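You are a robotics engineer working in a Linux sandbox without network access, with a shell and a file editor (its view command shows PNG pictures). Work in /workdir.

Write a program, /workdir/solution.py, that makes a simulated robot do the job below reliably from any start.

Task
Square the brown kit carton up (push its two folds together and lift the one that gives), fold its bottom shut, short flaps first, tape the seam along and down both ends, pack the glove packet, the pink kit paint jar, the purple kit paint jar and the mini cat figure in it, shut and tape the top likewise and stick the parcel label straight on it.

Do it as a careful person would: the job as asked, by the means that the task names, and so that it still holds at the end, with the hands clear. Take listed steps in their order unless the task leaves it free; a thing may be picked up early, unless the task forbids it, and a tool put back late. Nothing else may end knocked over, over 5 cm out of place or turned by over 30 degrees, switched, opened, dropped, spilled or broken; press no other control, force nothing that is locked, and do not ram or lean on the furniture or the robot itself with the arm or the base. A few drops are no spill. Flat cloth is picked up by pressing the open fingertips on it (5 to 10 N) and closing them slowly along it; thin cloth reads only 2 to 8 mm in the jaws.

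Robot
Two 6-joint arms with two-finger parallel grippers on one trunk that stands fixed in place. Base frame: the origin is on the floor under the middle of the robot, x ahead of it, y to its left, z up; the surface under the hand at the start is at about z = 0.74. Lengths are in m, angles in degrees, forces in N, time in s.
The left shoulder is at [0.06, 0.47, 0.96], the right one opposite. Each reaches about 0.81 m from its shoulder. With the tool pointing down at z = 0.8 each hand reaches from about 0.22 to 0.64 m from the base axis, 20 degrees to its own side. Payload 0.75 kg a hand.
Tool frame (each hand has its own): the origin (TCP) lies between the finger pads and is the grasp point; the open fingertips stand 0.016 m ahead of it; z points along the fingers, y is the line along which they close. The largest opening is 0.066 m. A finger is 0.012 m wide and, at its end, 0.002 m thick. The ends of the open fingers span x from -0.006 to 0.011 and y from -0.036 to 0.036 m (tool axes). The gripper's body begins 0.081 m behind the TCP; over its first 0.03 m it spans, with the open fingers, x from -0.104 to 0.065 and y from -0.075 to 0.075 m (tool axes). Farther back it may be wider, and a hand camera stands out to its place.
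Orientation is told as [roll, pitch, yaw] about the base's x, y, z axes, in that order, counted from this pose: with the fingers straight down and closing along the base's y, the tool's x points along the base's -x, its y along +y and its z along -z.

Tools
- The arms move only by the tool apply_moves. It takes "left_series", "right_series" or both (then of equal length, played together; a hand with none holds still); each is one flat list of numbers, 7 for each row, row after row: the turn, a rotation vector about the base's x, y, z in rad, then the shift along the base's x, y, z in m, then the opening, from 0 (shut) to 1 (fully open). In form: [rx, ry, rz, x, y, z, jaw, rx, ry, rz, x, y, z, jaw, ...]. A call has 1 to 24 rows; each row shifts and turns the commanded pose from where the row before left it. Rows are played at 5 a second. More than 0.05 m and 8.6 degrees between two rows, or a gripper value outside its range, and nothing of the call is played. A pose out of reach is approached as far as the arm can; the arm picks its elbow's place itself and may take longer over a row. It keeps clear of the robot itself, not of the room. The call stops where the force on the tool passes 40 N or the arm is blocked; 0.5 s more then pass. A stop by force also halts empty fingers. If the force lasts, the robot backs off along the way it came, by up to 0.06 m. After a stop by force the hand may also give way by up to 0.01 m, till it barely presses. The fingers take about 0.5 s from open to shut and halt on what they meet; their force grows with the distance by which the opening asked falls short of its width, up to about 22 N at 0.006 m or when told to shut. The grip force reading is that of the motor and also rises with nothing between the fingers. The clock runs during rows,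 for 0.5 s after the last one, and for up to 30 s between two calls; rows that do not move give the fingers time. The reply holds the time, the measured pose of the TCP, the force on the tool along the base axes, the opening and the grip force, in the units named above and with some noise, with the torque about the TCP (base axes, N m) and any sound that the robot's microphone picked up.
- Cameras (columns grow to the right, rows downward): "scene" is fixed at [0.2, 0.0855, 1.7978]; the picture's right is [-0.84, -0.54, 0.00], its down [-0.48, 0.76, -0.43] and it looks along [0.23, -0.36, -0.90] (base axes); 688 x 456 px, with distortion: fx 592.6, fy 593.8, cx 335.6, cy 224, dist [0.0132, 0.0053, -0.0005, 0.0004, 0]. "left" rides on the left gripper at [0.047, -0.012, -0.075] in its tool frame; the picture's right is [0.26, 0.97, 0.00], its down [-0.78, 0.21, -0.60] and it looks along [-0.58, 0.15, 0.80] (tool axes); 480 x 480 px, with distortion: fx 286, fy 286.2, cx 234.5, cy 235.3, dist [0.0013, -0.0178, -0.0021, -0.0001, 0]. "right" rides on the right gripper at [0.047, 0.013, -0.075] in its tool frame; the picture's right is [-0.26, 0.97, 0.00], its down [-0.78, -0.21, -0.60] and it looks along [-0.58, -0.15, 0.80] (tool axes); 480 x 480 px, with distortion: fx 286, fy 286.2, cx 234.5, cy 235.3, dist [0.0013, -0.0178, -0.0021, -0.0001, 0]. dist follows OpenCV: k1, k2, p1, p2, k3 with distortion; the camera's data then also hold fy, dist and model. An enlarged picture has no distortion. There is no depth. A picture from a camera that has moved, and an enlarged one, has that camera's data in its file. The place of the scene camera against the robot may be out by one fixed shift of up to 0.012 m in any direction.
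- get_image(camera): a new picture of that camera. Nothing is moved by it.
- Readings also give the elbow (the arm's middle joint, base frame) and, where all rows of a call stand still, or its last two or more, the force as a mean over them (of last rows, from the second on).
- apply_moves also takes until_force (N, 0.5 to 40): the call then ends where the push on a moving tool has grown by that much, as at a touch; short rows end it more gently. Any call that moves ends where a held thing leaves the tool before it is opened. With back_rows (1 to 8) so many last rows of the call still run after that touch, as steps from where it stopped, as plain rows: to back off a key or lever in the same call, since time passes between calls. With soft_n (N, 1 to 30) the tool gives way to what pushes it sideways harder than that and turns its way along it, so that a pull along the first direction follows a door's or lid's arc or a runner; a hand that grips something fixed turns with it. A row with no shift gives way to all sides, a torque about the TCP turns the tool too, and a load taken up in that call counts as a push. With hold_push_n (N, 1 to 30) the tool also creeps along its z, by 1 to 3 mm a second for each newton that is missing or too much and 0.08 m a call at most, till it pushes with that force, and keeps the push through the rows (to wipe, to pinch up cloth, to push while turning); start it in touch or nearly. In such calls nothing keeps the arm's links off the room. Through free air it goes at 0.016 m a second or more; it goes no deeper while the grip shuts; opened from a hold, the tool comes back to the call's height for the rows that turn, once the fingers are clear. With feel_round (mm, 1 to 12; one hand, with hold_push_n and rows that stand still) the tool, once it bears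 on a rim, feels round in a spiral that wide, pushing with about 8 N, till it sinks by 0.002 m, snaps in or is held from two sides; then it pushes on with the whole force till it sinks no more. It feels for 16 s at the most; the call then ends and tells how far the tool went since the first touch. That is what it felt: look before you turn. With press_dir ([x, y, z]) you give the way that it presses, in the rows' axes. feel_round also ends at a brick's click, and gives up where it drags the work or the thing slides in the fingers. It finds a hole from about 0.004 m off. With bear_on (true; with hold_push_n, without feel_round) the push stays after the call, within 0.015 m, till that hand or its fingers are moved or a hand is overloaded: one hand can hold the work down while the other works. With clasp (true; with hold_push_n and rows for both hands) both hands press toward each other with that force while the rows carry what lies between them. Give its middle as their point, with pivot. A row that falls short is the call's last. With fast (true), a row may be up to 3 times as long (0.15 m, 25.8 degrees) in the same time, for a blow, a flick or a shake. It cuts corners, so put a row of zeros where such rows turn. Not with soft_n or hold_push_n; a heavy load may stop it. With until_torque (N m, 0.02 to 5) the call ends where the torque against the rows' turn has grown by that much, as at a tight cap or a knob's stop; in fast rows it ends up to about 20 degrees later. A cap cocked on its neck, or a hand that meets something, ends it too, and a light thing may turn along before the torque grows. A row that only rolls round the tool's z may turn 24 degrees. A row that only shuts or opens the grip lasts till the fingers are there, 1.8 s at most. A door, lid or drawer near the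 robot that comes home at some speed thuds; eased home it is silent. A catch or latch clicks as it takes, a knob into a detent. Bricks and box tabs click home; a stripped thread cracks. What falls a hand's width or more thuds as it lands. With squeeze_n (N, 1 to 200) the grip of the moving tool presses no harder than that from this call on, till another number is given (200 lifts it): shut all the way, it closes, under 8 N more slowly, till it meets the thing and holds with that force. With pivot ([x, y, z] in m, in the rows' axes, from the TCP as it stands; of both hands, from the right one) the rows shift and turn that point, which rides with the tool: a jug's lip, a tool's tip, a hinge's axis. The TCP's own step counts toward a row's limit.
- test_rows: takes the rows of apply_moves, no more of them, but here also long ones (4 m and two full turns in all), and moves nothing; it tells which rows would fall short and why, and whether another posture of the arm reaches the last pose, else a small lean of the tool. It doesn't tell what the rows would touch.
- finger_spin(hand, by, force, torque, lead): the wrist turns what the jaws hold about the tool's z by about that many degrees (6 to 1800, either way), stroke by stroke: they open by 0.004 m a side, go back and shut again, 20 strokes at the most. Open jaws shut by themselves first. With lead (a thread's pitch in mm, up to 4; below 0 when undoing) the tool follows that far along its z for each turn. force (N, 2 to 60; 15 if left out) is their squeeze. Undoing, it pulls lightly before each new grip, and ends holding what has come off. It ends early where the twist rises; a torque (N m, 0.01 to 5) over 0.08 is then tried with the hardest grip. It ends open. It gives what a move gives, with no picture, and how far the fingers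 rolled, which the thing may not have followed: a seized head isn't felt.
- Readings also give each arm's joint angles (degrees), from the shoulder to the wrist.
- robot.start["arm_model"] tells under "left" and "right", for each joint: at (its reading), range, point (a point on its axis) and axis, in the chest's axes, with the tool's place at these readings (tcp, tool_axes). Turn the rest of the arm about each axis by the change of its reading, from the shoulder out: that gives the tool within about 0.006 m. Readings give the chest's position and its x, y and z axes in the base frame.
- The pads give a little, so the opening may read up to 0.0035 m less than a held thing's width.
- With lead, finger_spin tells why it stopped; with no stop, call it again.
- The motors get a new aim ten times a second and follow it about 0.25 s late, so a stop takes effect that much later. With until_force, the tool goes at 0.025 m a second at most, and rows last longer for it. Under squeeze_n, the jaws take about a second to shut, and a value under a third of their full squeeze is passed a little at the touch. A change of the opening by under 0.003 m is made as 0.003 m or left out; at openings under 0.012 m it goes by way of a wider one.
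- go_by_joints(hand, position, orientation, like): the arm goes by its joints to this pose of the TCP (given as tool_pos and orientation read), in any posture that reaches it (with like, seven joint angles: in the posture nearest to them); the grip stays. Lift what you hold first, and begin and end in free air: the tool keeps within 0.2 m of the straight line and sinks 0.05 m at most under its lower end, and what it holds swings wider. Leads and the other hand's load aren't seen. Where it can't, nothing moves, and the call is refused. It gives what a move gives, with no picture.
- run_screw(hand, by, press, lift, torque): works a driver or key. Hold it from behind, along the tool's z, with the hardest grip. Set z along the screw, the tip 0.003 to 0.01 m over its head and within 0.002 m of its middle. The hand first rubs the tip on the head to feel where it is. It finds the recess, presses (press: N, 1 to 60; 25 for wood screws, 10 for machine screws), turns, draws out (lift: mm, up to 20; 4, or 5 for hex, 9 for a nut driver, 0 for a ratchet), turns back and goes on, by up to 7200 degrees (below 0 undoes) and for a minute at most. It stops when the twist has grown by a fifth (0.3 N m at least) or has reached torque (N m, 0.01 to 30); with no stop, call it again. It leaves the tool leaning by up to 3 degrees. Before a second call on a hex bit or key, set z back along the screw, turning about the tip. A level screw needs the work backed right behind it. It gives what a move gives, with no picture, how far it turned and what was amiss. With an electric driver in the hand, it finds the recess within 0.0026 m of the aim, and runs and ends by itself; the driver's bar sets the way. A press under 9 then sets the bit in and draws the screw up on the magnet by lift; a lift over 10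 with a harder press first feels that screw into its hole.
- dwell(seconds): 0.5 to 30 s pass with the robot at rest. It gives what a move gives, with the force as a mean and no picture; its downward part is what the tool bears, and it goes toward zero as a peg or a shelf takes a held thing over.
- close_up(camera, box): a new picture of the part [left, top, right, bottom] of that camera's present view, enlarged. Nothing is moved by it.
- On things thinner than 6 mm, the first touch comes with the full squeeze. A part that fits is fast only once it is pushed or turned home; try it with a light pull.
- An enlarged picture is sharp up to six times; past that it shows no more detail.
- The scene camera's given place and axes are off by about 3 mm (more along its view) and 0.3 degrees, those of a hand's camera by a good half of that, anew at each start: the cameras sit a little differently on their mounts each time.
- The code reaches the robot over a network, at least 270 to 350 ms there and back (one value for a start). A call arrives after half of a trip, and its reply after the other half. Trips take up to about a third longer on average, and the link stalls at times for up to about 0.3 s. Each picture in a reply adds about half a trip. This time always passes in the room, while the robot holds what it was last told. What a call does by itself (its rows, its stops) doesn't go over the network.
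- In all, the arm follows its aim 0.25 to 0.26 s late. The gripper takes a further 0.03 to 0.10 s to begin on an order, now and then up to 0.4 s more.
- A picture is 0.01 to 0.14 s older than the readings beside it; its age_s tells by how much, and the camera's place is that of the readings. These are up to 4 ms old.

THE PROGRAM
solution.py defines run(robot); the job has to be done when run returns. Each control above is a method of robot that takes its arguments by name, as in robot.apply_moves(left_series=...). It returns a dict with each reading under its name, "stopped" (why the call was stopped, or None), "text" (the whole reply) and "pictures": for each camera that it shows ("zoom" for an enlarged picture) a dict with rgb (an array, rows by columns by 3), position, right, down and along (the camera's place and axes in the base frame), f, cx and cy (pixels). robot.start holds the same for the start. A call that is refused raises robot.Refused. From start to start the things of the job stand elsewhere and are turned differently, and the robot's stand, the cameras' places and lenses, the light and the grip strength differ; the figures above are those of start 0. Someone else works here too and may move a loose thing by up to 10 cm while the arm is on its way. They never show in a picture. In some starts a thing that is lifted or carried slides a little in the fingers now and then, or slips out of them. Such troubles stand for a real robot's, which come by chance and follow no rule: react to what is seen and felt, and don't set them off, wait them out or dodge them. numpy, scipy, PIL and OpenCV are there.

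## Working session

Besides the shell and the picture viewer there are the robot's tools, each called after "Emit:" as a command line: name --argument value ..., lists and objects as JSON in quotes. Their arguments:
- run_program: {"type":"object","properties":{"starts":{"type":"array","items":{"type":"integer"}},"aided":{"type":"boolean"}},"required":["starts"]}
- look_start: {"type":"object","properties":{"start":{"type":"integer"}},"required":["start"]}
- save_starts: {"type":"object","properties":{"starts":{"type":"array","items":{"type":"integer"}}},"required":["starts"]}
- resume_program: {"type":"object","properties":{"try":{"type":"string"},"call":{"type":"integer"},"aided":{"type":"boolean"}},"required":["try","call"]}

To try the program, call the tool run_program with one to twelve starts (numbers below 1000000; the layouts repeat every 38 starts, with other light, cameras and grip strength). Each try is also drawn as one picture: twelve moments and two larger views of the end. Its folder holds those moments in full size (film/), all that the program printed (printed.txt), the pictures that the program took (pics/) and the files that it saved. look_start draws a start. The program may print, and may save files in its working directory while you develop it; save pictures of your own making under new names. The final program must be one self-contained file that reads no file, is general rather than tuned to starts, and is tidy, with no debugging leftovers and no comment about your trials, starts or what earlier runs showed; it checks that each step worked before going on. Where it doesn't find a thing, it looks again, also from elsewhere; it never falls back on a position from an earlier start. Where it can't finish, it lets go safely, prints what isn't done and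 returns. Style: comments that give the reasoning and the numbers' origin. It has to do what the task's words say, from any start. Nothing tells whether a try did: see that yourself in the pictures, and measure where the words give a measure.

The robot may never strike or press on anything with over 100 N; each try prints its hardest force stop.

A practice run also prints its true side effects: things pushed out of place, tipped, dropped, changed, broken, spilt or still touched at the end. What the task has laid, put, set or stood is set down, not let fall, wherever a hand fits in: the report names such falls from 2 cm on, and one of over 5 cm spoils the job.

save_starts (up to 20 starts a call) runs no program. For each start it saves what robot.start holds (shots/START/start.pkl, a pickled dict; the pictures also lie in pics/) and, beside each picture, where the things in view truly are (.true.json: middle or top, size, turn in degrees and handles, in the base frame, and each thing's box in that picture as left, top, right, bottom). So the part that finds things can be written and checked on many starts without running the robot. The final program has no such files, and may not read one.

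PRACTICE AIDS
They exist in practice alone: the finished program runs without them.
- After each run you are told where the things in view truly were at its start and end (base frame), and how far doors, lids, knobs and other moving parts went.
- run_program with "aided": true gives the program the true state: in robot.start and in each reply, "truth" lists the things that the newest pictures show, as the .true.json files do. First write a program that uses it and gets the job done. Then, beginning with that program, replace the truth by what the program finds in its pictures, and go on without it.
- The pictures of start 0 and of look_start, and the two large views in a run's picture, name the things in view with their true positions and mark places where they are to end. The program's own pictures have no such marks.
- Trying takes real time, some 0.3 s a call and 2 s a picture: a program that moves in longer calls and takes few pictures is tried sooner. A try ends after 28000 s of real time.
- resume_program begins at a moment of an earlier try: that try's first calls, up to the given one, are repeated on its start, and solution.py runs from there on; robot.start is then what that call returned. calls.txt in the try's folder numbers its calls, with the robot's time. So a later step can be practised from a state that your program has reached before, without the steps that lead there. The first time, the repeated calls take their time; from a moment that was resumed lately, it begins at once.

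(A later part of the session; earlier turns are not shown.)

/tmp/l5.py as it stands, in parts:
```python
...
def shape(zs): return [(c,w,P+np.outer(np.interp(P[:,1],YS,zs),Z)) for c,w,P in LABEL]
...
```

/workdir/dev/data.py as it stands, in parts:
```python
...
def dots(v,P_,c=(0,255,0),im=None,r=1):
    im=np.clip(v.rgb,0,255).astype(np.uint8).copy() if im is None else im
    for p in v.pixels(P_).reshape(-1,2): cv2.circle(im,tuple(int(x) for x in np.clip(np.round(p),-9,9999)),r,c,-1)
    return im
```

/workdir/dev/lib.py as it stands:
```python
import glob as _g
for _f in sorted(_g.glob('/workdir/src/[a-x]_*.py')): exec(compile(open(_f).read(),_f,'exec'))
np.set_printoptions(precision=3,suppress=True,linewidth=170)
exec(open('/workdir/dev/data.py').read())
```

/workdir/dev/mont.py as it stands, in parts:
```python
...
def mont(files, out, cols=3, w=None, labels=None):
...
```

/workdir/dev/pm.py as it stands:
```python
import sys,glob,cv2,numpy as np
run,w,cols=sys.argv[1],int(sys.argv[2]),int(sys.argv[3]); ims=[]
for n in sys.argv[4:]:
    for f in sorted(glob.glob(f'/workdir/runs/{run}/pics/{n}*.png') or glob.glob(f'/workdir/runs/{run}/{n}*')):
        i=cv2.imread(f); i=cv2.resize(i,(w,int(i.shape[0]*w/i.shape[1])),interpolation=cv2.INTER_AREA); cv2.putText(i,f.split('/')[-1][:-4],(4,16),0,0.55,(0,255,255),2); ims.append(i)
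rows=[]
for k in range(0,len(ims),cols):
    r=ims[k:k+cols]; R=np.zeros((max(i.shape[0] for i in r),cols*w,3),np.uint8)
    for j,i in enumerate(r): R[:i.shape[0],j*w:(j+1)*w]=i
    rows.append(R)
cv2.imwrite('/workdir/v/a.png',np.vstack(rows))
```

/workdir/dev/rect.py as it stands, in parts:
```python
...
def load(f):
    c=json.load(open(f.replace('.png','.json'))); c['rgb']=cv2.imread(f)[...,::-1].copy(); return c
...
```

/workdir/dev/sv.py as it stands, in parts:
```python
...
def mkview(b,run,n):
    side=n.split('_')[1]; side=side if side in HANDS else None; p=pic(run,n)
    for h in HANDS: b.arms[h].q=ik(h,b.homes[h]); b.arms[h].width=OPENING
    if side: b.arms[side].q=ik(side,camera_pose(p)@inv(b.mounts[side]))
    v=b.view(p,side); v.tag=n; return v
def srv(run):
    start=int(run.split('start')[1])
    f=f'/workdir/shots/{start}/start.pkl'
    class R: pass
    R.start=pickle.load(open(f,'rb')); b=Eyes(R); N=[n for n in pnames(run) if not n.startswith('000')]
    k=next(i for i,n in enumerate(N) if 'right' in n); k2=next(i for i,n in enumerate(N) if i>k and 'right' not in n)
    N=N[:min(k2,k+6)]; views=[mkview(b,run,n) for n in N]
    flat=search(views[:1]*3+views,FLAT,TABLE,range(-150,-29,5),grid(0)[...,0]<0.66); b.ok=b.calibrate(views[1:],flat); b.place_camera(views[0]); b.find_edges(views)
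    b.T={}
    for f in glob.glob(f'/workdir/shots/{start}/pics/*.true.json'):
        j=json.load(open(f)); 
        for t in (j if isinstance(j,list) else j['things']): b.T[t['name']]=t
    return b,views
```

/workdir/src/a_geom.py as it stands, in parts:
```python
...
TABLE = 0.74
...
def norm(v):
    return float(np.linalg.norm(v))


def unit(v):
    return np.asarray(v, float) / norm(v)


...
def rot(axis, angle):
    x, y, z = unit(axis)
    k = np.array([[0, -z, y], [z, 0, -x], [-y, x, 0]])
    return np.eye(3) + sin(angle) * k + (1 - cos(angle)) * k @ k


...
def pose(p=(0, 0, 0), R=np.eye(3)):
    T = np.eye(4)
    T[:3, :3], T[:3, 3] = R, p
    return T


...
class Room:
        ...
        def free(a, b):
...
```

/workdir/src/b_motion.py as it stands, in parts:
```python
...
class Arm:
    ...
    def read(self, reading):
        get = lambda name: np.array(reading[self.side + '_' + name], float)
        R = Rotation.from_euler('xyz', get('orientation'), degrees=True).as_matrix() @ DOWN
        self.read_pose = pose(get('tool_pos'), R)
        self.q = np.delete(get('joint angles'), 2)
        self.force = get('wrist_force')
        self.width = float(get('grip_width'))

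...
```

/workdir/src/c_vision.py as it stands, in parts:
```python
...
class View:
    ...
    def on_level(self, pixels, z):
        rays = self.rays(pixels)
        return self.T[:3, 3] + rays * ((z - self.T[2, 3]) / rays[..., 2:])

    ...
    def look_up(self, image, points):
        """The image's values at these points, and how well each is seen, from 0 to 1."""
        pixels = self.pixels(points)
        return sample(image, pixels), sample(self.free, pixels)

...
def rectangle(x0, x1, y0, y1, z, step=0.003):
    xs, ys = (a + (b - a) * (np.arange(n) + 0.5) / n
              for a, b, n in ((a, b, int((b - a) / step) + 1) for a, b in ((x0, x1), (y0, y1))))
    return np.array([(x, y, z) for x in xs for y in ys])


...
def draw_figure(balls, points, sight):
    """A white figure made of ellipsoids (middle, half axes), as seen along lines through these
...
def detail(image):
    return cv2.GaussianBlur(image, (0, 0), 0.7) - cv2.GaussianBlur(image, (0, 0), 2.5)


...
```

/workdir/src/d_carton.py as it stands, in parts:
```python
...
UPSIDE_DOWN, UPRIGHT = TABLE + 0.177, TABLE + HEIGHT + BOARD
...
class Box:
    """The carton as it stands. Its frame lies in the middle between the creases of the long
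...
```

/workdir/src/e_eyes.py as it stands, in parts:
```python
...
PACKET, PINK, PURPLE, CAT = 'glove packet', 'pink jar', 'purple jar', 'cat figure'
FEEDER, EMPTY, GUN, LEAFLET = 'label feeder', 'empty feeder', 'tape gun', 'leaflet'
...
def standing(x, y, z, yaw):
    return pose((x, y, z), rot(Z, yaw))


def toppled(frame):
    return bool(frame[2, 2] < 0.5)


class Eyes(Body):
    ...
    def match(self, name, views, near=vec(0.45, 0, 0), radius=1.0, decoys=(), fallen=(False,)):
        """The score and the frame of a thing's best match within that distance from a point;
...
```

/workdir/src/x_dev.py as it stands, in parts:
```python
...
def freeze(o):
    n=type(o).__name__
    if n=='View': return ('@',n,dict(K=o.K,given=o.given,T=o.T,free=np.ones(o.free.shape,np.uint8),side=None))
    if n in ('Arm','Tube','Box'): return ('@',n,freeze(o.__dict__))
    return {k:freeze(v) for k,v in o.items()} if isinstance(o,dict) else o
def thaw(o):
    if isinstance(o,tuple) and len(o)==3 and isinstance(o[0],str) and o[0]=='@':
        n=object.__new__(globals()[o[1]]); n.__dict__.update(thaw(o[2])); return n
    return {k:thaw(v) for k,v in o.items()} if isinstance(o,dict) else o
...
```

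View /workdir/v/a.png

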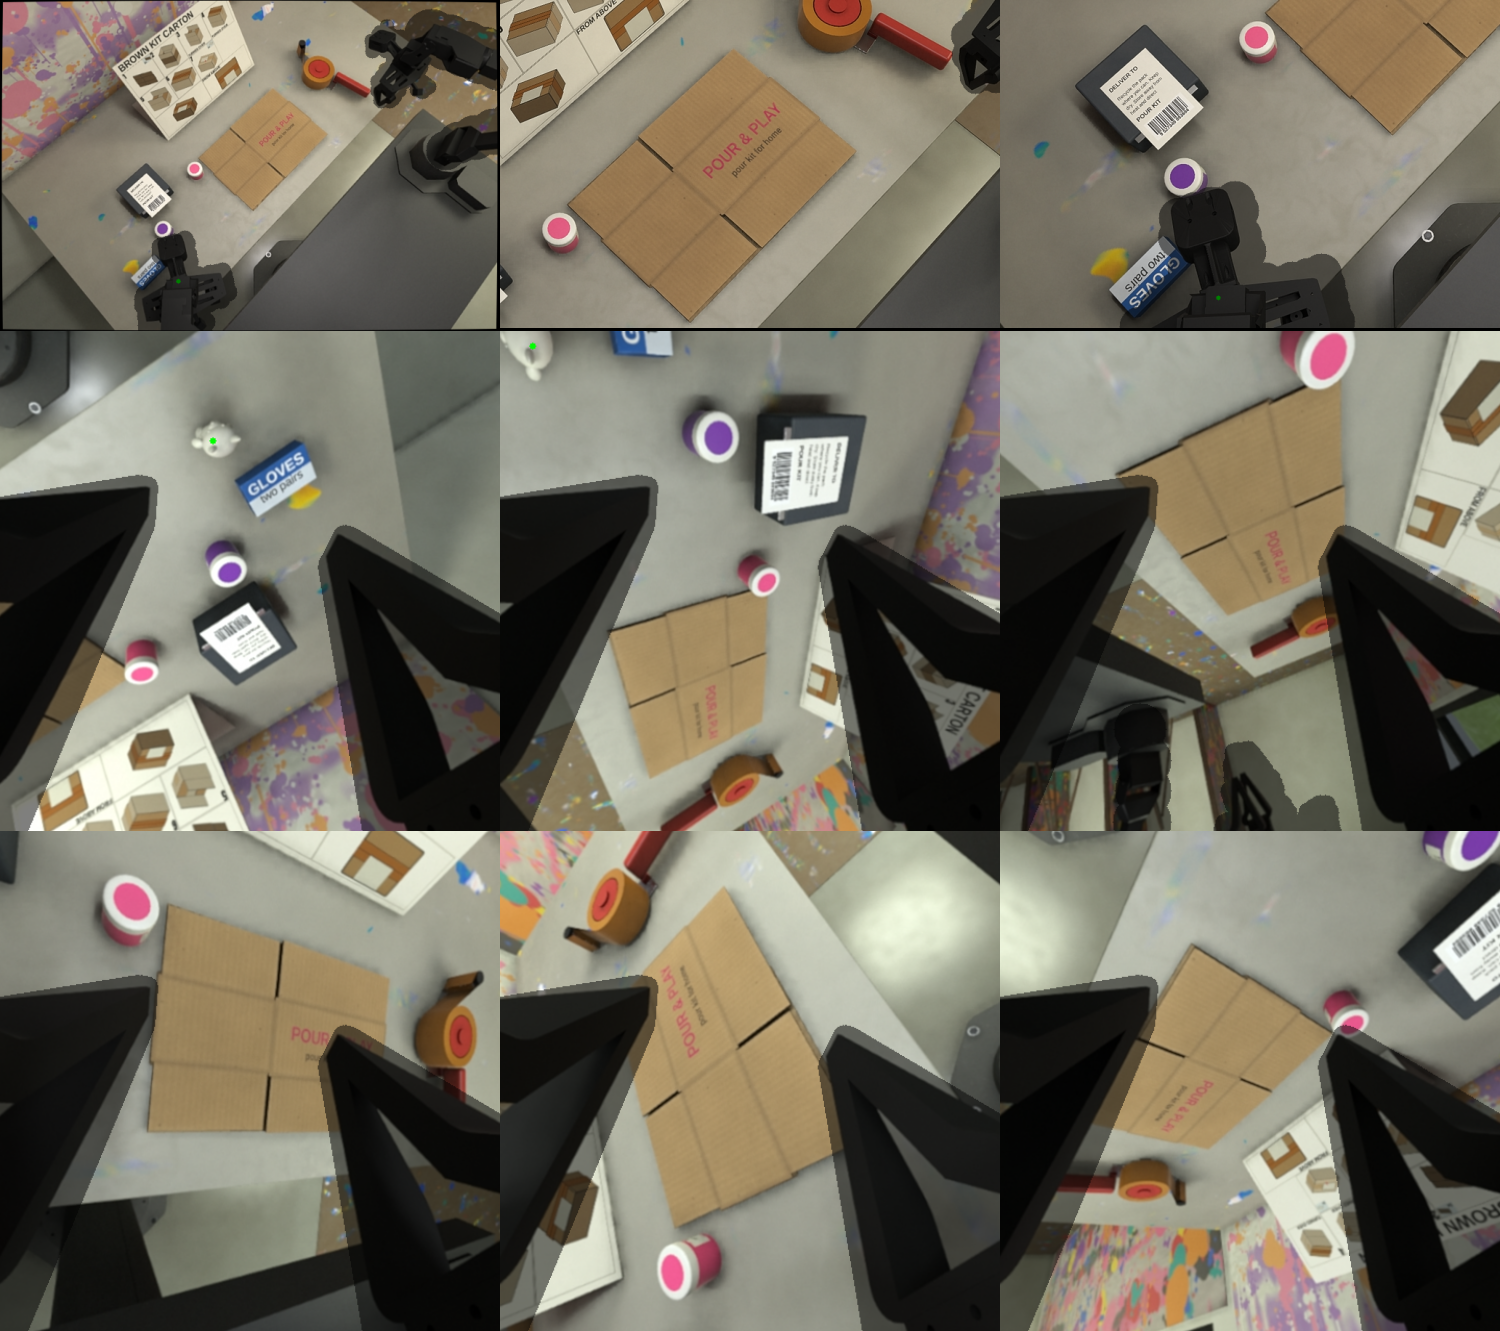

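```bash
cd /workdir && cat > /tmp/s2.py <<'EOF'
exec(open('/workdir/dev/sv.py').read())
from multiprocessing import Pool
def one(start):
    run=f'123_start{start}'
    b,views=srv(run); out=[f'{start} ok{b.ok}']
    for name in (LEAFLET, FEEDER, GUN, PINK, PURPLE, PACKET):
        score,b.places[name]=b.match(name,views); out.append(f'{name[:4]} {score:.2f}')
    pickle.dump((freeze({k:v for k,v in b.__dict__.items() if k not in ('robot','left','right')}),[v.tag for v in views]),open(f'/tmp/sv{start}.pkl','wb'))
    t=b.T.get('mini cat figure'); out.append(f"true {t and t['centre']}")
    global match_figure
    mf=match_figure; L=[]
    def spy(views,*a):
        r=mf(views,*a); m=a[1]; n=0
        for v in views:
            s=v.T[:3,3]-m; n+=unit(s)[2]>=0.6 and v.look_up(v.light,m+rectangle(-.03,.03,-.03,.03,0)[None])[1].mean()>=0.8
        L.append(f'{r[0]:.2f}/{n}@{r[1][0,3]:.3f},{r[1][1,3]:.3f}'); return r
    match_figure=spy
    s,f=b.match(CAT,views); match_figure=mf
    return ' '.join(out)+f'\n    CAT {s:.2f} {f[:2,3]} '+' '.join(L)
with Pool(2) as p:
    for l in p.imap(one,range(220,232)): print(l,flush=True)
EOF
OMP_NUM_THREADS=1 python3 /tmp/s2.py
```

```text
220 okTrue leaf 0.81 labe 0.63 tape 0.54 pink 0.81 purp 0.78 glov 0.45 true [0.515, -0.133, 0.778]
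    CAT 0.32 [ 0.516 -0.13 ] 0.32/8@0.516,-0.130 0.17/5@0.460,0.060 0.13/3@0.515,0.177 0.11/1@0.297,0.156
221 okTrue leaf 0.78 labe 0.76 tape 0.51 pink 0.90 purp 0.88 glov 0.76 true [0.49, -0.06, 0.778]
    CAT 0.43 [ 0.493 -0.062] 0.43/10@0.493,-0.062 0.16/4@0.466,0.193 0.20/3@0.419,0.186 0.26/3@0.657,-0.055
222 okTrue leaf 0.65 labe 0.72 tape 0.54 pink 0.89 purp 0.89 glov 0.69 true [0.537, -0.126, 0.778]
    CAT 0.40 [ 0.533 -0.127] 0.40/10@0.533,-0.127 0.17/5@0.550,0.156 0.16/6@0.577,0.178 0.13/10@0.558,0.010
223 okTrue leaf 0.73 labe 0.68 tape 0.50 pink 0.84 purp 0.87 glov 0.74 true [0.393, 0.172, 0.778]
    CAT 0.51 [0.396 0.168] 0.51/3@0.396,0.168 0.19/6@0.588,0.130 0.25/2@0.677,-0.135 0.20/2@0.315,0.154
224 okTrue leaf 0.68 labe 0.64 tape 0.58 pink 0.85 purp 0.91 glov 0.75 true [0.293, 0.23, 0.778]
    CAT 0.51 [0.296 0.23 ] 0.51/3@0.296,0.230 0.50/3@0.296,0.230 0.14/2@0.573,0.310 0.00/0@0.592,0.280
225 okTrue leaf 0.73 labe 0.72 tape 0.62 pink 0.90 purp 0.86 glov 0.66 true [0.352, 0.304, 0.778]
    CAT 0.28 [0.639 0.29 ] 0.28/4@0.639,0.290 0.28/4@0.604,0.289 0.15/2@0.492,0.282 0.24/1@0.351,0.307
226 okTrue leaf 0.76 labe 0.71 tape 0.58 pink 0.84 purp 0.92 glov 0.61 true [0.366, 0.07, 0.778]
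    CAT 0.62 [0.37  0.064] 0.62/5@0.370,0.064 0.21/4@0.664,0.215 0.18/3@0.692,0.215 0.14/2@0.680,0.004
227 okTrue leaf 0.74 labe 0.70 tape 0.56 pink 0.90 purp 0.90 glov 0.70 true [0.317, 0.328, 0.778]
    CAT 0.59 [0.315 0.325] 0.58/3@0.315,0.324 0.61/3@0.315,0.325 0.16/6@0.624,0.046 0.20/4@0.608,0.231
228 okTrue leaf 0.79 labe 0.73 tape 0.56 pink 0.82 purp 0.90 glov 0.66 true [0.365, -0.004, 0.778]
    CAT 0.48 [ 0.362 -0.003] 0.48/7@0.362,-0.003 0.16/7@0.610,0.110 0.18/7@0.619,0.139 0.13/10@0.583,-0.058
229 okTrue leaf 0.62 labe 0.75 tape 0.54 pink 0.89 purp 0.88 glov 0.68 true [0.491, 0.069, 0.778]
    CAT 0.41 [0.484 0.068] 0.41/7@0.484,0.068 0.28/4@0.509,0.283 0.22/4@0.384,0.237 0.21/7@0.333,-0.064
230 okTrue leaf 0.73 labe 0.73 tape 0.60 pink 0.84 purp 0.90 glov 0.76 true [0.541, 0.087, 0.778]
    CAT 0.52 [0.534 0.085] 0.52/7@0.534,0.085 0.18/4@0.629,0.266 0.13/6@0.611,0.144 0.14/3@0.687,-0.275
231 okTrue leaf 0.71 labe 0.69 tape 0.54 pink 0.90 purp 0.85 glov 0.76 true [0.351, 0.068, 0.778]
    CAT 0.56 [0.35  0.066] 0.56/5@0.350,0.066 0.53/6@0.350,0.065 0.19/8@0.496,0.033 0.18/9@0.512,0.070
```

```bash
cd /workdir && cat > /tmp/s3.py <<'EOF'
exec(open('/workdir/dev/sv.py').read())
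def ld(start):
    st,tags=pickle.load(open(f'/tmp/sv{start}.pkl','rb')); b=object.__new__(Eyes); b.__dict__.update(thaw(st)); b.left,b.right=b.arms['left'],b.arms['right']; return b,tags
if __name__=='__main__':
  b,tags=ld(225); run='123_start225'; b.box=Box(standing(0.315,-0.035,UPRIGHT,90)); ims=[]
  for n in (PINK,PURPLE,PACKET): del b.places[n]
  for grp in ('733_left','735_zoom 739_left','741_zoom 744_left 746_left','750_left','759_zoom 761_left 763_left','797_zoom 802_left','804_zoom 807_left','809_zoom 811_left 813_left','819_left','830_zoom 832_left 834_left'):
    V_=[mkview(b,run,n) for n in grp.split()]; c=V_[0].on_level(V_[0].K[:2,2]*0+np.array(V_[0].free.shape[::-1])/2,TABLE+0.03)
    s,f=b.match(CAT,V_,c,0.14,fallen=(False,True)); print(grp,c[:2],round(s,2),f[:3,3],toppled(f)); ims+=[dots(v,f[None,:3,3],r=3) for v in V_]
  mont(ims[:12],4,380)
EOF
OMP_NUM_THREADS=1 python3 /tmp/s3.py
```

```text
733_left [0.862 0.229] 0 [0.862 0.229 0.77 ] False
735_zoom 739_left [0.655 0.292] 0.36 [0.617 0.289 0.778] False
741_zoom 744_left 746_left [0.605 0.285] 0.28 [0.61  0.287 0.778] False
750_left [0.652 0.212] 0.29 [0.584 0.279 0.755] True
759_zoom 761_left 763_left [0.608 0.285] 0.28 [0.61  0.287 0.778] False
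797_zoom 802_left [0.637 0.286] 0.27 [0.648 0.288 0.778] False
804_zoom 807_left [0.644 0.287] 0.28 [0.556 0.267 0.778] False
809_zoom 811_left 813_left [0.605 0.285] 0.28 [0.61  0.287 0.778] False
819_left [0.648 0.214] 0.29 [0.582 0.28  0.755] True
830_zoom 832_left 834_left [0.607 0.286] 0.28 [0.612 0.287 0.778] False
```

View /workdir/v/a.png

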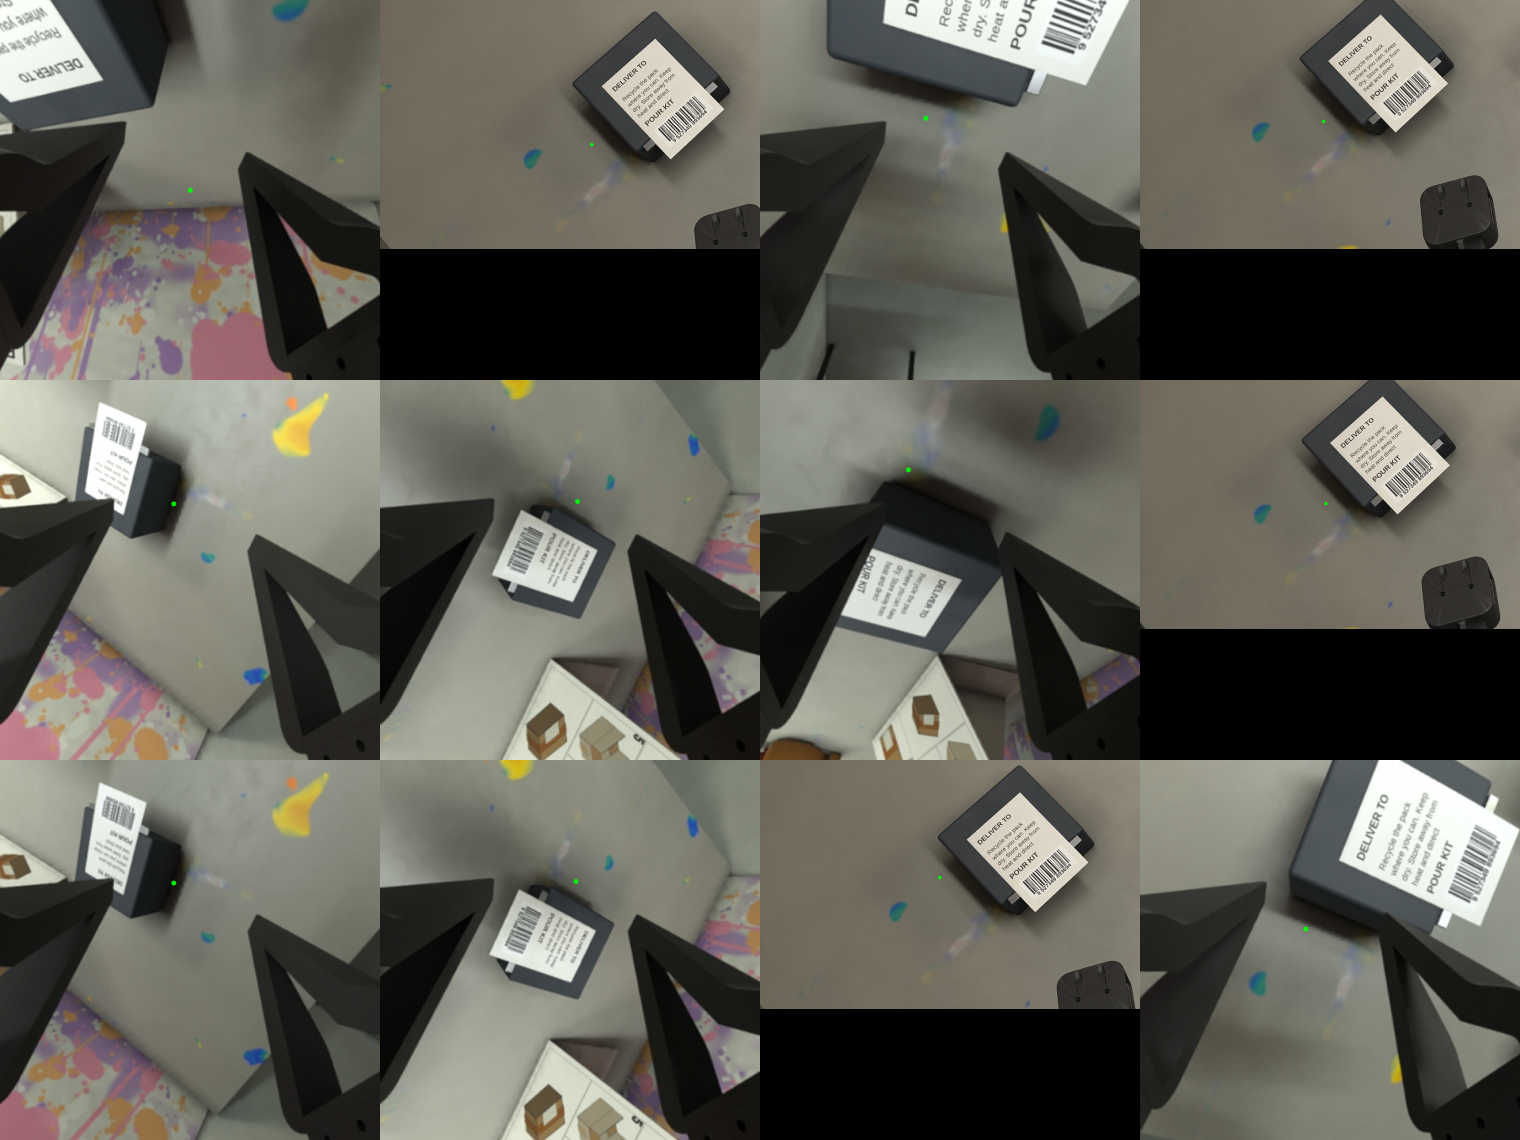

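```bash
cd /workdir && cat > /tmp/s4.py <<'EOF'
__name__='x'
exec(open('/tmp/s3.py').read())
from multiprocessing import Pool
MODE=0
def match_figure(views, balls, middle, yaws, span=0.016):
    step, half = 0.00125, 40
    reach = half + int(span / step)
    x, y = np.mgrid[-reach:reach + 1, -reach:reach + 1] * step
    level = np.stack([x, y, 0 * x], -1)
    core = level[reach - half:reach + half + 1, reach - half:reach + half + 1]
    scores, weights = np.zeros((len(yaws), *np.subtract(x.shape, 2 * half))), []
    eyes=set()
    for view in views:
        sight = view.T[:3, 3] - middle
        colours, free = view.look_up(view.colours, middle + level)
        light=colours[...,0].astype(np.float32)
        if unit(sight)[2] < 0.6 or free[reach - 24:reach + 25, reach - 24:reach + 25].mean() < 0.8:
            continue
        weight = min(view.K[0, 0] / norm(sight) / 1000, 1.5) ** 2
        weights.append(weight); eyes.add(tuple(np.round(view.T[:3,3],2)))
        foreign=np.zeros_like(light)
        if MODE==0: light = detail(light)
        else:
            other=((light<-0.9)|(np.hypot(colours[...,1],colours[...,2])>0.3)).astype(np.float32)
            if MODE in (1,3):
                keep=1-cv2.dilate(other,np.ones((3,3)),iterations=2)
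                bl=lambda s:cv2.GaussianBlur(light*keep*free,(0,0),s)/(cv2.GaussianBlur(keep*free,(0,0),s)+1e-3)
                light=(bl(0.7)-bl(2.5))*keep
            else: light=detail(light)
            foreign=other
        for k, yaw in enumerate(yaws):
            drawing, inside = draw_figure(balls, core @ rot(Z, yaw), unit(sight) @ rot(Z, yaw))
            drawing = detail(drawing)
            mask = cv2.dilate(inside.astype(np.float32), np.ones((3, 3)), iterations=4)
            add = lambda image, kernel: cv2.matchTemplate(image * free, kernel * mask, cv2.TM_CCORR)
            floor = 0.0003 * mask.sum()  # the pictures' grain
            fit = add(light, drawing) / np.sqrt((add(light ** 2, 1) + floor) * (add(1, drawing ** 2) + floor))
            if MODE>=2: fit=fit-2*add(foreign,inside.astype(np.float32))/inside.sum()
            scores[k] += weight * (0.2 * fit + 0.8 * ndimage.maximum_filter(fit, 3))
    k, i, j = np.unravel_index(scores.argmax(), scores.shape)
    trust = min(1, (len(weights) + 1) / (min(len(views), 3) + 1))
    r=trust * scores.max() / (sum(weights) + 0.15), pose(middle + level[i + half, j + half], rot(Z, yaws[k])); L.append(r); return r
def one(start):
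    global MODE,L
    b,tags=ld(start); views=[mkview(b,f'123_start{start}',n) for n in tags]
    t=[x for f in glob.glob(f'shots/{start}/pics/*.true.json') for x in json.load(open(f))['things'] if 'cat' in x['name']][0]['centre']; out=[str(start)]
    for MODE in (0,1,2,3):
        L=[]; b.match(CAT,views); tr=[s for s,f in L if norm(f[:2,3]-t[:2])<0.02]; fa=[s for s,f in L if norm(f[:2,3]-t[:2])>=0.02]
        out.append(f'{max(tr+[0]):.2f}/{max(fa+[0]):.2f}')
    return '  '.join(out)
with Pool(2) as p:
    for l in p.imap(one,range(220,232)): print(l,flush=True)
EOF
OMP_NUM_THREADS=1 python3 /tmp/s4.py
```

```text
Traceback (most recent call last):
  File "/tmp/s4.py", line 52, in <module>
    for l in p.imap(one,range(220,232)): print(l,flush=True)
             ~~~~~~^^^^^^^^^^^^^^^^^^^^
_pickle.PicklingError: Can't pickle <function one at 0x7f4afbd47d80>: import of module 'x' failed
```

```bash
cd /workdir && sed -n 2,3p /tmp/s3.py >> dev/sv.py && sed -i '1,2d' /tmp/s4.py && sed -i "1i exec(open('/workdir/dev/sv.py').read())" /tmp/s4.py && OMP_NUM_THREADS=1 python3 /tmp/s4.py
```

```text
220  0.33/0.13  0.30/0.15  0.32/0.08  0.30/0.06
221  0.42/0.26  0.39/0.22  0.41/0.26  0.38/0.22
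222  0.40/0.17  0.39/0.14  0.39/0.00  0.39/0.00
223  0.51/0.25  0.51/0.17  0.51/0.23  0.51/0.14
224  0.51/0.14  0.37/0.14  0.51/0.13  0.37/0.14
225  0.24/0.29  0.24/0.19  0.24/0.27  0.24/0.16
226  0.62/0.21  0.62/0.19  0.62/0.14  0.62/0.14
227  0.61/0.20  0.61/0.18  0.61/0.16  0.61/0.18
228  0.48/0.18  0.46/0.15  0.48/0.09  0.46/0.09
229  0.41/0.28  0.41/0.22  0.40/0.20  0.40/0.19
230  0.52/0.18  0.46/0.15  0.51/0.13  0.45/0.11
231  0.56/0.19  0.54/0.17  0.56/0.00  0.54/0.00
```

```bash
cd /workdir && python3 - <<'EOF'
s=open('/tmp/s4.py').read()
s=s.replace("keep=1-cv2.dilate(other,np.ones((3,3)),iterations=2)","keep=1-cv2.dilate(np.float32(light<MODE[0]),np.ones((3,3)),iterations=MODE[1])")
s=s.replace("if MODE in (1,3):","if 1:").replace("if MODE>=2:","if MODE and MODE[2]:").replace("for MODE in (0,1,2,3)","for MODE in ((-0.9,2,0),(-0.9,4,0),(-0.6,3,0),(-0.9,4,1),(-0.6,3,1))")
open('/tmp/s4.py','w').write(s)
EOF
OMP_NUM_THREADS=1 python3 /tmp/s4.py
```

```text
220  0.30/0.15  0.29/0.12  0.28/0.12  0.29/0.07  0.28/0.07
221  0.39/0.22  0.40/0.21  0.37/0.19  0.39/0.21  0.36/0.18
222  0.39/0.14  0.39/0.16  0.34/0.15  0.39/0.00  0.33/0.00
223  0.52/0.15  0.52/0.14  0.42/0.15  0.52/0.14  0.42/0.13
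224  0.37/0.14  0.36/0.14  0.33/0.13  0.36/0.14  0.33/0.13
225  0.24/0.19  0.24/0.19  0.24/0.13  0.24/0.15  0.24/0.13
226  0.62/0.19  0.62/0.18  0.59/0.15  0.62/0.14  0.59/0.15
227  0.61/0.17  0.61/0.16  0.60/0.10  0.61/0.16  0.60/0.07
228  0.46/0.15  0.45/0.13  0.43/0.15  0.45/0.09  0.42/0.01
229  0.41/0.19  0.39/0.18  0.36/0.22  0.38/0.14  0.35/0.09
230  0.46/0.15  0.46/0.16  0.41/0.17  0.45/0.13  0.41/0.13
231  0.54/0.17  0.53/0.14  0.52/0.11  0.53/0.00  0.52/0.00
```

```bash
cd /workdir && cat runs/123_start220/printed.txt; ls runs/123_start220/pics/*.png | xargs -n1 basename | sort -n | tr '\n' ' ' | sed 's/.png//g'; sed -n 1,194p src/k_job.py
```

```text
Stopped: the label feeder is not to be seen. Not done: squaring the carton up, folding its bottom shut, taping the bottom, packing the four things, shutting and taping the top, sticking the label on straight, putting back what was moved aside.
000_left 000_right 000_scene 003_scene 004_zoom 005_zoom 007_left 010_left 012_left 015_left 019_left 022_left 025_right 028_right 031_right 035_right 039_right 042_right 047_left 072_left 097_right 123_left 125_zoom 127_left 130_left 132_left 134_left 137_scene 138_zoom 139_zoom 141_left 143_left 145_left 147_left 151_left 154_left 157_right 159_right 162_right 165_right 169_right 171_right 173_zoom 176_left 178_left 180_left 182_zoom 185_left 187_left 189_left 191_left 194_zoom 196_left 198_left 201_left 203_left 210_left 212_zoom 214_right 216_right 218_right 221_right 226_left 242_zoom 246_zoom 247_scene 248_zoom 249_zoom 251_left 253_left 255_left 257_left 260_left 263_left 266_right 268_right 270_right 273_right 277_right 279_right 281_zoom 282_zoom 283_zoom 285_zoom 287_zoom 290_right 292_right 294_right 296_right 298_zoom 299_zoom 300_scene 301_zoom 302_zoom 304_left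 306_left 308_left 310_left 313_left 315_left 319_right 321_right 323_right 326_right 329_right 332_right 334_zoom 335_zoom 336_zoom # ---------------------------------------------------------------- the job
# The gun reaches both ends and the seam only with the carton near one place and heading. It is
# turned over where both hands meet its long walls head on, and packed where the left hand
# comes down into it upright.

TAPING = (0.36, -0.115, 125)
CLASP = 0.078  # how far below the shut bottom the hands hold the carton: level with its weight
LABEL_LENGTH, LABEL_SPOT = 0.114, vec(0, -0.032, BOARD)  # beside the seam, as the leaflet shows

# The label as it is held over its spot: it hangs by 35 degrees, but for the third that follows the fingers.
LABEL = LOOKS[FEEDER][2][:2]
HANGING = pose(LABEL_SPOT + vec(-0.0125, 0, 0.074), rot(Y, -35) @ rot(Z, 90))
BENT_LABEL = [(colour, weight, points + np.outer(0.21 * np.minimum(points[:, 1] + 0.019, 0), Z)) for colour, weight, points in LABEL]


class Job(Opener):
    label_hold, label_fix = None, np.eye(4)

    def short_shut(self, *names, spare=0):
        """The long flaps jam on short ones that rest at 86 degrees or less."""
        return min(self.box.flaps[name] for name in names) > 88 + spare

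    def begin_bottom(self):
        if isinstance(self.box, Tube):
            self.stand_up(self.work_place(UPSIDE_DOWN)[1])
        else:
            self.pinch('right', 'left')
        if self.box.flaps['near'] < 30:
            # Pushed next to the wall that is held, the first flap squares the carton instead of shearing it.
            self.box.frame = self.box.frame @ pose(-X * sin(self.box.skew) * WIDTH / 2)
            self.box.skew = 0
            # The held flap is bent outward, or the short one would jam on it as the carton gives.
            self.move({'right': self.box.hinge('left', -8) @ inv(self.box.hinge('left', self.box.flaps['left'])) @ self.right.goal})
            self.box.flaps['left'] = -8
            self.fold('left', 'near', [0, 15, 30, 45, 60, 75, 90, 100], 0.063, (15, 5), -0.055 * Y)
        self.fold_short('left', 'near', 162, -0.03 * Y)
        self.let_go('right')
        self.box.flaps['left'] = 0

    def shut_bottom(self):
        def far():
            self.pinch('left', 'right', leans=(-24, -12, -34))
            self.fold_short('right', 'far', 157)
            self.let_go('left')

        # The first flap comes back up by 10 degrees when the second one is pressed in.
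        self.insist(self.begin_bottom, lambda: isinstance(self.box, Box) and self.short_shut('near', spare=8), 'a short bottom flap does not stay shut')
        self.insist(far, lambda: self.short_shut('far'), 'a short bottom flap does not stay shut')

    def station(self, z):
        """The place for taping, as near the middle as the things on the table let the carton turn."""
        x, ring = max(TAPING[0], self.front + 0.09), 0.142 * RING
        places = [standing(x - nearer, TAPING[1] - aside, z, TAPING[2]) for aside in (0, 0.015, 0.03, 0.05) for nearer in (0, 0.015)]
        return max(places, key=lambda K: min(gap(ring + (*K[:2, 3], TABLE + 0.03), self.things()), 0.01))

    def tape_end(self, station):
        def step():
            self.place_box(station, within=0.04)
            self.take_gun()
            self.tape()
            laid.append(True)
            self.return_gun()

        laid = []
        self.insist(step, lambda: laid and self.seam_taped(), 'the tape does not hold', 4)
        if self.gun_home is not None:  # it has slipped on its way back, and may not be needed again
            with suppress(Trouble):
                self.move_gun(self.gun_home)

    def seal(self):
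        """The gun only works up the end that is far from the left arm. So the carton is turned
        round after one strip, and a second one laps over the first."""
        station = self.station(self.box.frame[2, 3])
        self.insist(lambda: (self.place_box(station), self.fold_long()), lambda: min(self.box.flaps[name] for name in LONG) > 37,
                    'the long flaps do not fold', **dict.fromkeys(LONG, range(-70, 80, 4)))
        self.tape_end(station)
        self.box.frame = self.box.frame @ pose(R=rot(Z, 180))
        self.tape_end(station)

    def clasp(self, side, frame, pitch, off):
        """The open tool with its fingertips on a long wall; frame lies between the two hands."""
        out = SIDES[side][0]
        return frame @ fingers(out * (WIDTH / 2 + BOARD + off), -out * cos(pitch) - Z * sin(pitch), X if side == 'left' else -X)

    def flip_stations(self, frame):
        """The frames between the hands as the carton goes over, each with the fingers' pitch. They
        always point down by 12 degrees at the table, to keep the hands off it, and never by more."""
        start = frame @ pose(-CLASP * Z)
        (x, y), yaw = frame[:2, 3], heading(frame[:3, 0])
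        middle = standing(x + 0.02, y, 0.92, yaw)
        end = standing(x + 0.01, y, UPRIGHT - HEIGHT + CLASP + 0.008, yaw) @ pose(R=rot(Y, 180))
        rolls = [(middle @ pose(R=rot(Y, roll)), 12 * cos(roll)) for roll in range(0, 181, 15)]
        return [(start, 12), (shifted(start, 0.02 * Z), 12)] + rolls + [(end, -12)]

    def approach(self, side, frame):
        return [self.clasp(side, frame @ pose((rise - CLASP) * Z), 12, 0.02) for rise in (0.07, 0)]

    def flip_room(self, frame):
        stations = self.flip_stations(frame)
        paths = {side: self.approach(side, frame) + [self.clasp(side, *station, 0) for station in stations[3::3]]
                 + [self.clasp(side, *stations[-1], 0.03)] for side in HANDS}
        return min(self.rate(side, [path], self.things(), 0.06)[0] for side, path in paths.items())

    def swivel(self):
        def step():
            places = [standing(x, y, UPSIDE_DOWN, yaw) for yaw in (178, 190) for x in (0.38, 0.36, 0.34) for y in (-0.12, -0.14)]
            if max(map(self.flip_room, places)) < 0.008:
                self.park_gun()
            self.slide_box(max(places, key=lambda K: min(self.flip_room(K), 0.015)))

        self.insist(step, lambda: abs(wrap(heading(self.box.frame[:3, 0]) - 184)) < 16 and self.flip_room(self.box.frame) > 0.004,
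                    'there is no room to turn the carton over', 5)

    def flip(self):
        stations = self.flip_stations(self.box.frame)
        for side in HANDS:
            self.travel(side, self.approach(side, self.box.frame)[0], self.around(), 0.06)
        self.move({side: self.approach(side, self.box.frame)[1] for side in HANDS})
        self.settle(*HANDS)
        self.move({side: self.clasp(side, *stations[0], -0.009) for side in HANDS}, speed=0.04)
        self.move({side: [self.clasp(side, *station, -0.009) for station in stations[1:]] for side in HANDS}, speed=0.08, turn=25)
        self.lower(HANDS, 2.5, 0.02)
        self.move({side: self.clasp(side, shifted(stations[-1][0], -0.006 * Z), -12, 0.03) for side in HANDS}, speed=0.04)
        self.box = Box(standing(*stations[-1][0][:2, 3], UPRIGHT, heading(self.box.frame[:3, 0])))
        self.find_box()

    def fill(self):
        self.insist(self.splay, lambda: max(self.box.flaps[name] for name in LONG) < -35, 'the long flaps do not hang outward',
                    **dict.fromkeys(LONG, range(-72, 5, 4)))
        taping = self.station(UPRIGHT)
        self.place_box(taping, self.work_place(UPRIGHT)[1])
        self.pack()
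        self.place_box(taping)

    def shut_top(self):
        def step():
            self.pinch('left', 'left')
            for name in ('far', 'near'):
                if not self.short_shut(name):
                    self.fold_short('right', name, 152)
            self.let_go('left')

        self.insist(step, lambda: self.short_shut('far', 'near'), 'a short top flap does not stay shut')

    def on_label(self, frame, tilt, sign, aside, hanging):
        """The left tool on the free end of a label that runs along the frame's y. A hanging label
        follows the pads, so the fingers are then turned aside within their plane."""
        T = frame @ fingers(0 * X, Y * cos(tilt) - Z * sin(tilt), sign * Z)
        return turned(T, sign * T[:3, 1] if hanging else Z, aside, frame[:3, 3])

    def take_label(self):
        """Peels the label off by the end that juts out, and holds it over the carton."""
        def path(*way):
            T = self.on_label(self.places[FEEDER] @ pose((0, 0.016 - LABEL_LENGTH / 2, 0)), *way, False)
            peeled = shifted(T, 0.06 * (Z - self.places[FEEDER][:3, 1]))
            return [shifted(peeled, 0.08 * Z), peeled, shifted(T, -0.045 * T[:3, 2]), T]

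        def can_lay(way):  # also if the label should turn in the fingers
            self.label_hold = way[1:]
            return all(self.can_lay(pose(R=rot(Z, turn))) for turn in (-5, 5, 0))

        for attempt in range(5):
            groups = [list(filter(can_lay, product((20, 30), (1, -1), [aside]))) for aside in (0, -20, 20, -40, 40, -60)]
            if not attempt and max(self.rate('left', [path(*way) for way in group], self.around([FEEDER]), 0.025)[0] for group in groups) < 0.004:
                self.place_box(self.station(UPRIGHT), within=0.012)
                continue
            way = self.prefer('left', path, groups, self.around([FEEDER]), 0.025)
            self.travel('left', path(*way)[2], self.around(), 0.025)
            if self.check_place(None, FEEDER) is None:
                continue
            lifted, peeled, before, grip = path(*way)
            self.move({'left': before})
            self.settle('left')
            self.descend('left', grip, 0.04)
            self.grip('left', 0, rest=3, squeeze_n=200)
            self.move({'left': peeled}, speed=0.04)
            self.move({'left': lifted})
            self.label_hold = way[1:]
            self.left.load = at(inv(self.laying(32, 20, up=0.04)) @ self.box.frame @ HANGING, rectangle(-0.04, 0.04, -0.06, 0.06, 0, 0.012))
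            self.travel('left', self.laying(32, 20, up=0.04), self.around())
            feeder = self.places[FEEDER][:3, 3]
            if self.match(FEEDER, [self.look_down(feeder, 0.13)], feeder, 0.02)[0] < SURE[FEEDER]:
                self.places[EMPTY] = self.places.pop(FEEDER)
                return
            self.left.load = np.zeros((0, 3))
        raise Trouble('the label does not come off its feeder')

    def laying(self, angle, tilt, radius=0.096, up=0.0, back=0.0):
        """The left tool with the label rising at that angle from where its far end belongs."""
        tip = LABEL_SPOT + vec(radius * cos(angle) + back - LABEL_LENGTH / 2, 0, radius * sin(angle) + 0.003 + up)
        return self.on_label(self.box.frame @ self.label_fix @ standing(*tip, 90), tilt, *self.label_hold, True)

    def can_lay(self, fix):
        """Adopts this correction of the hand's poses over the carton, and tells whether they are reached."""
```

```bash
cd /workdir && python3 dev/pm.py 123_start220 480 4 003_ 125_ 127_ 137_ 173_ 212_ 242_ 246_ 247_ 281_ 285_ 336_ && grep -c . runs/123_start220/calls.txt
```

```text
294
```

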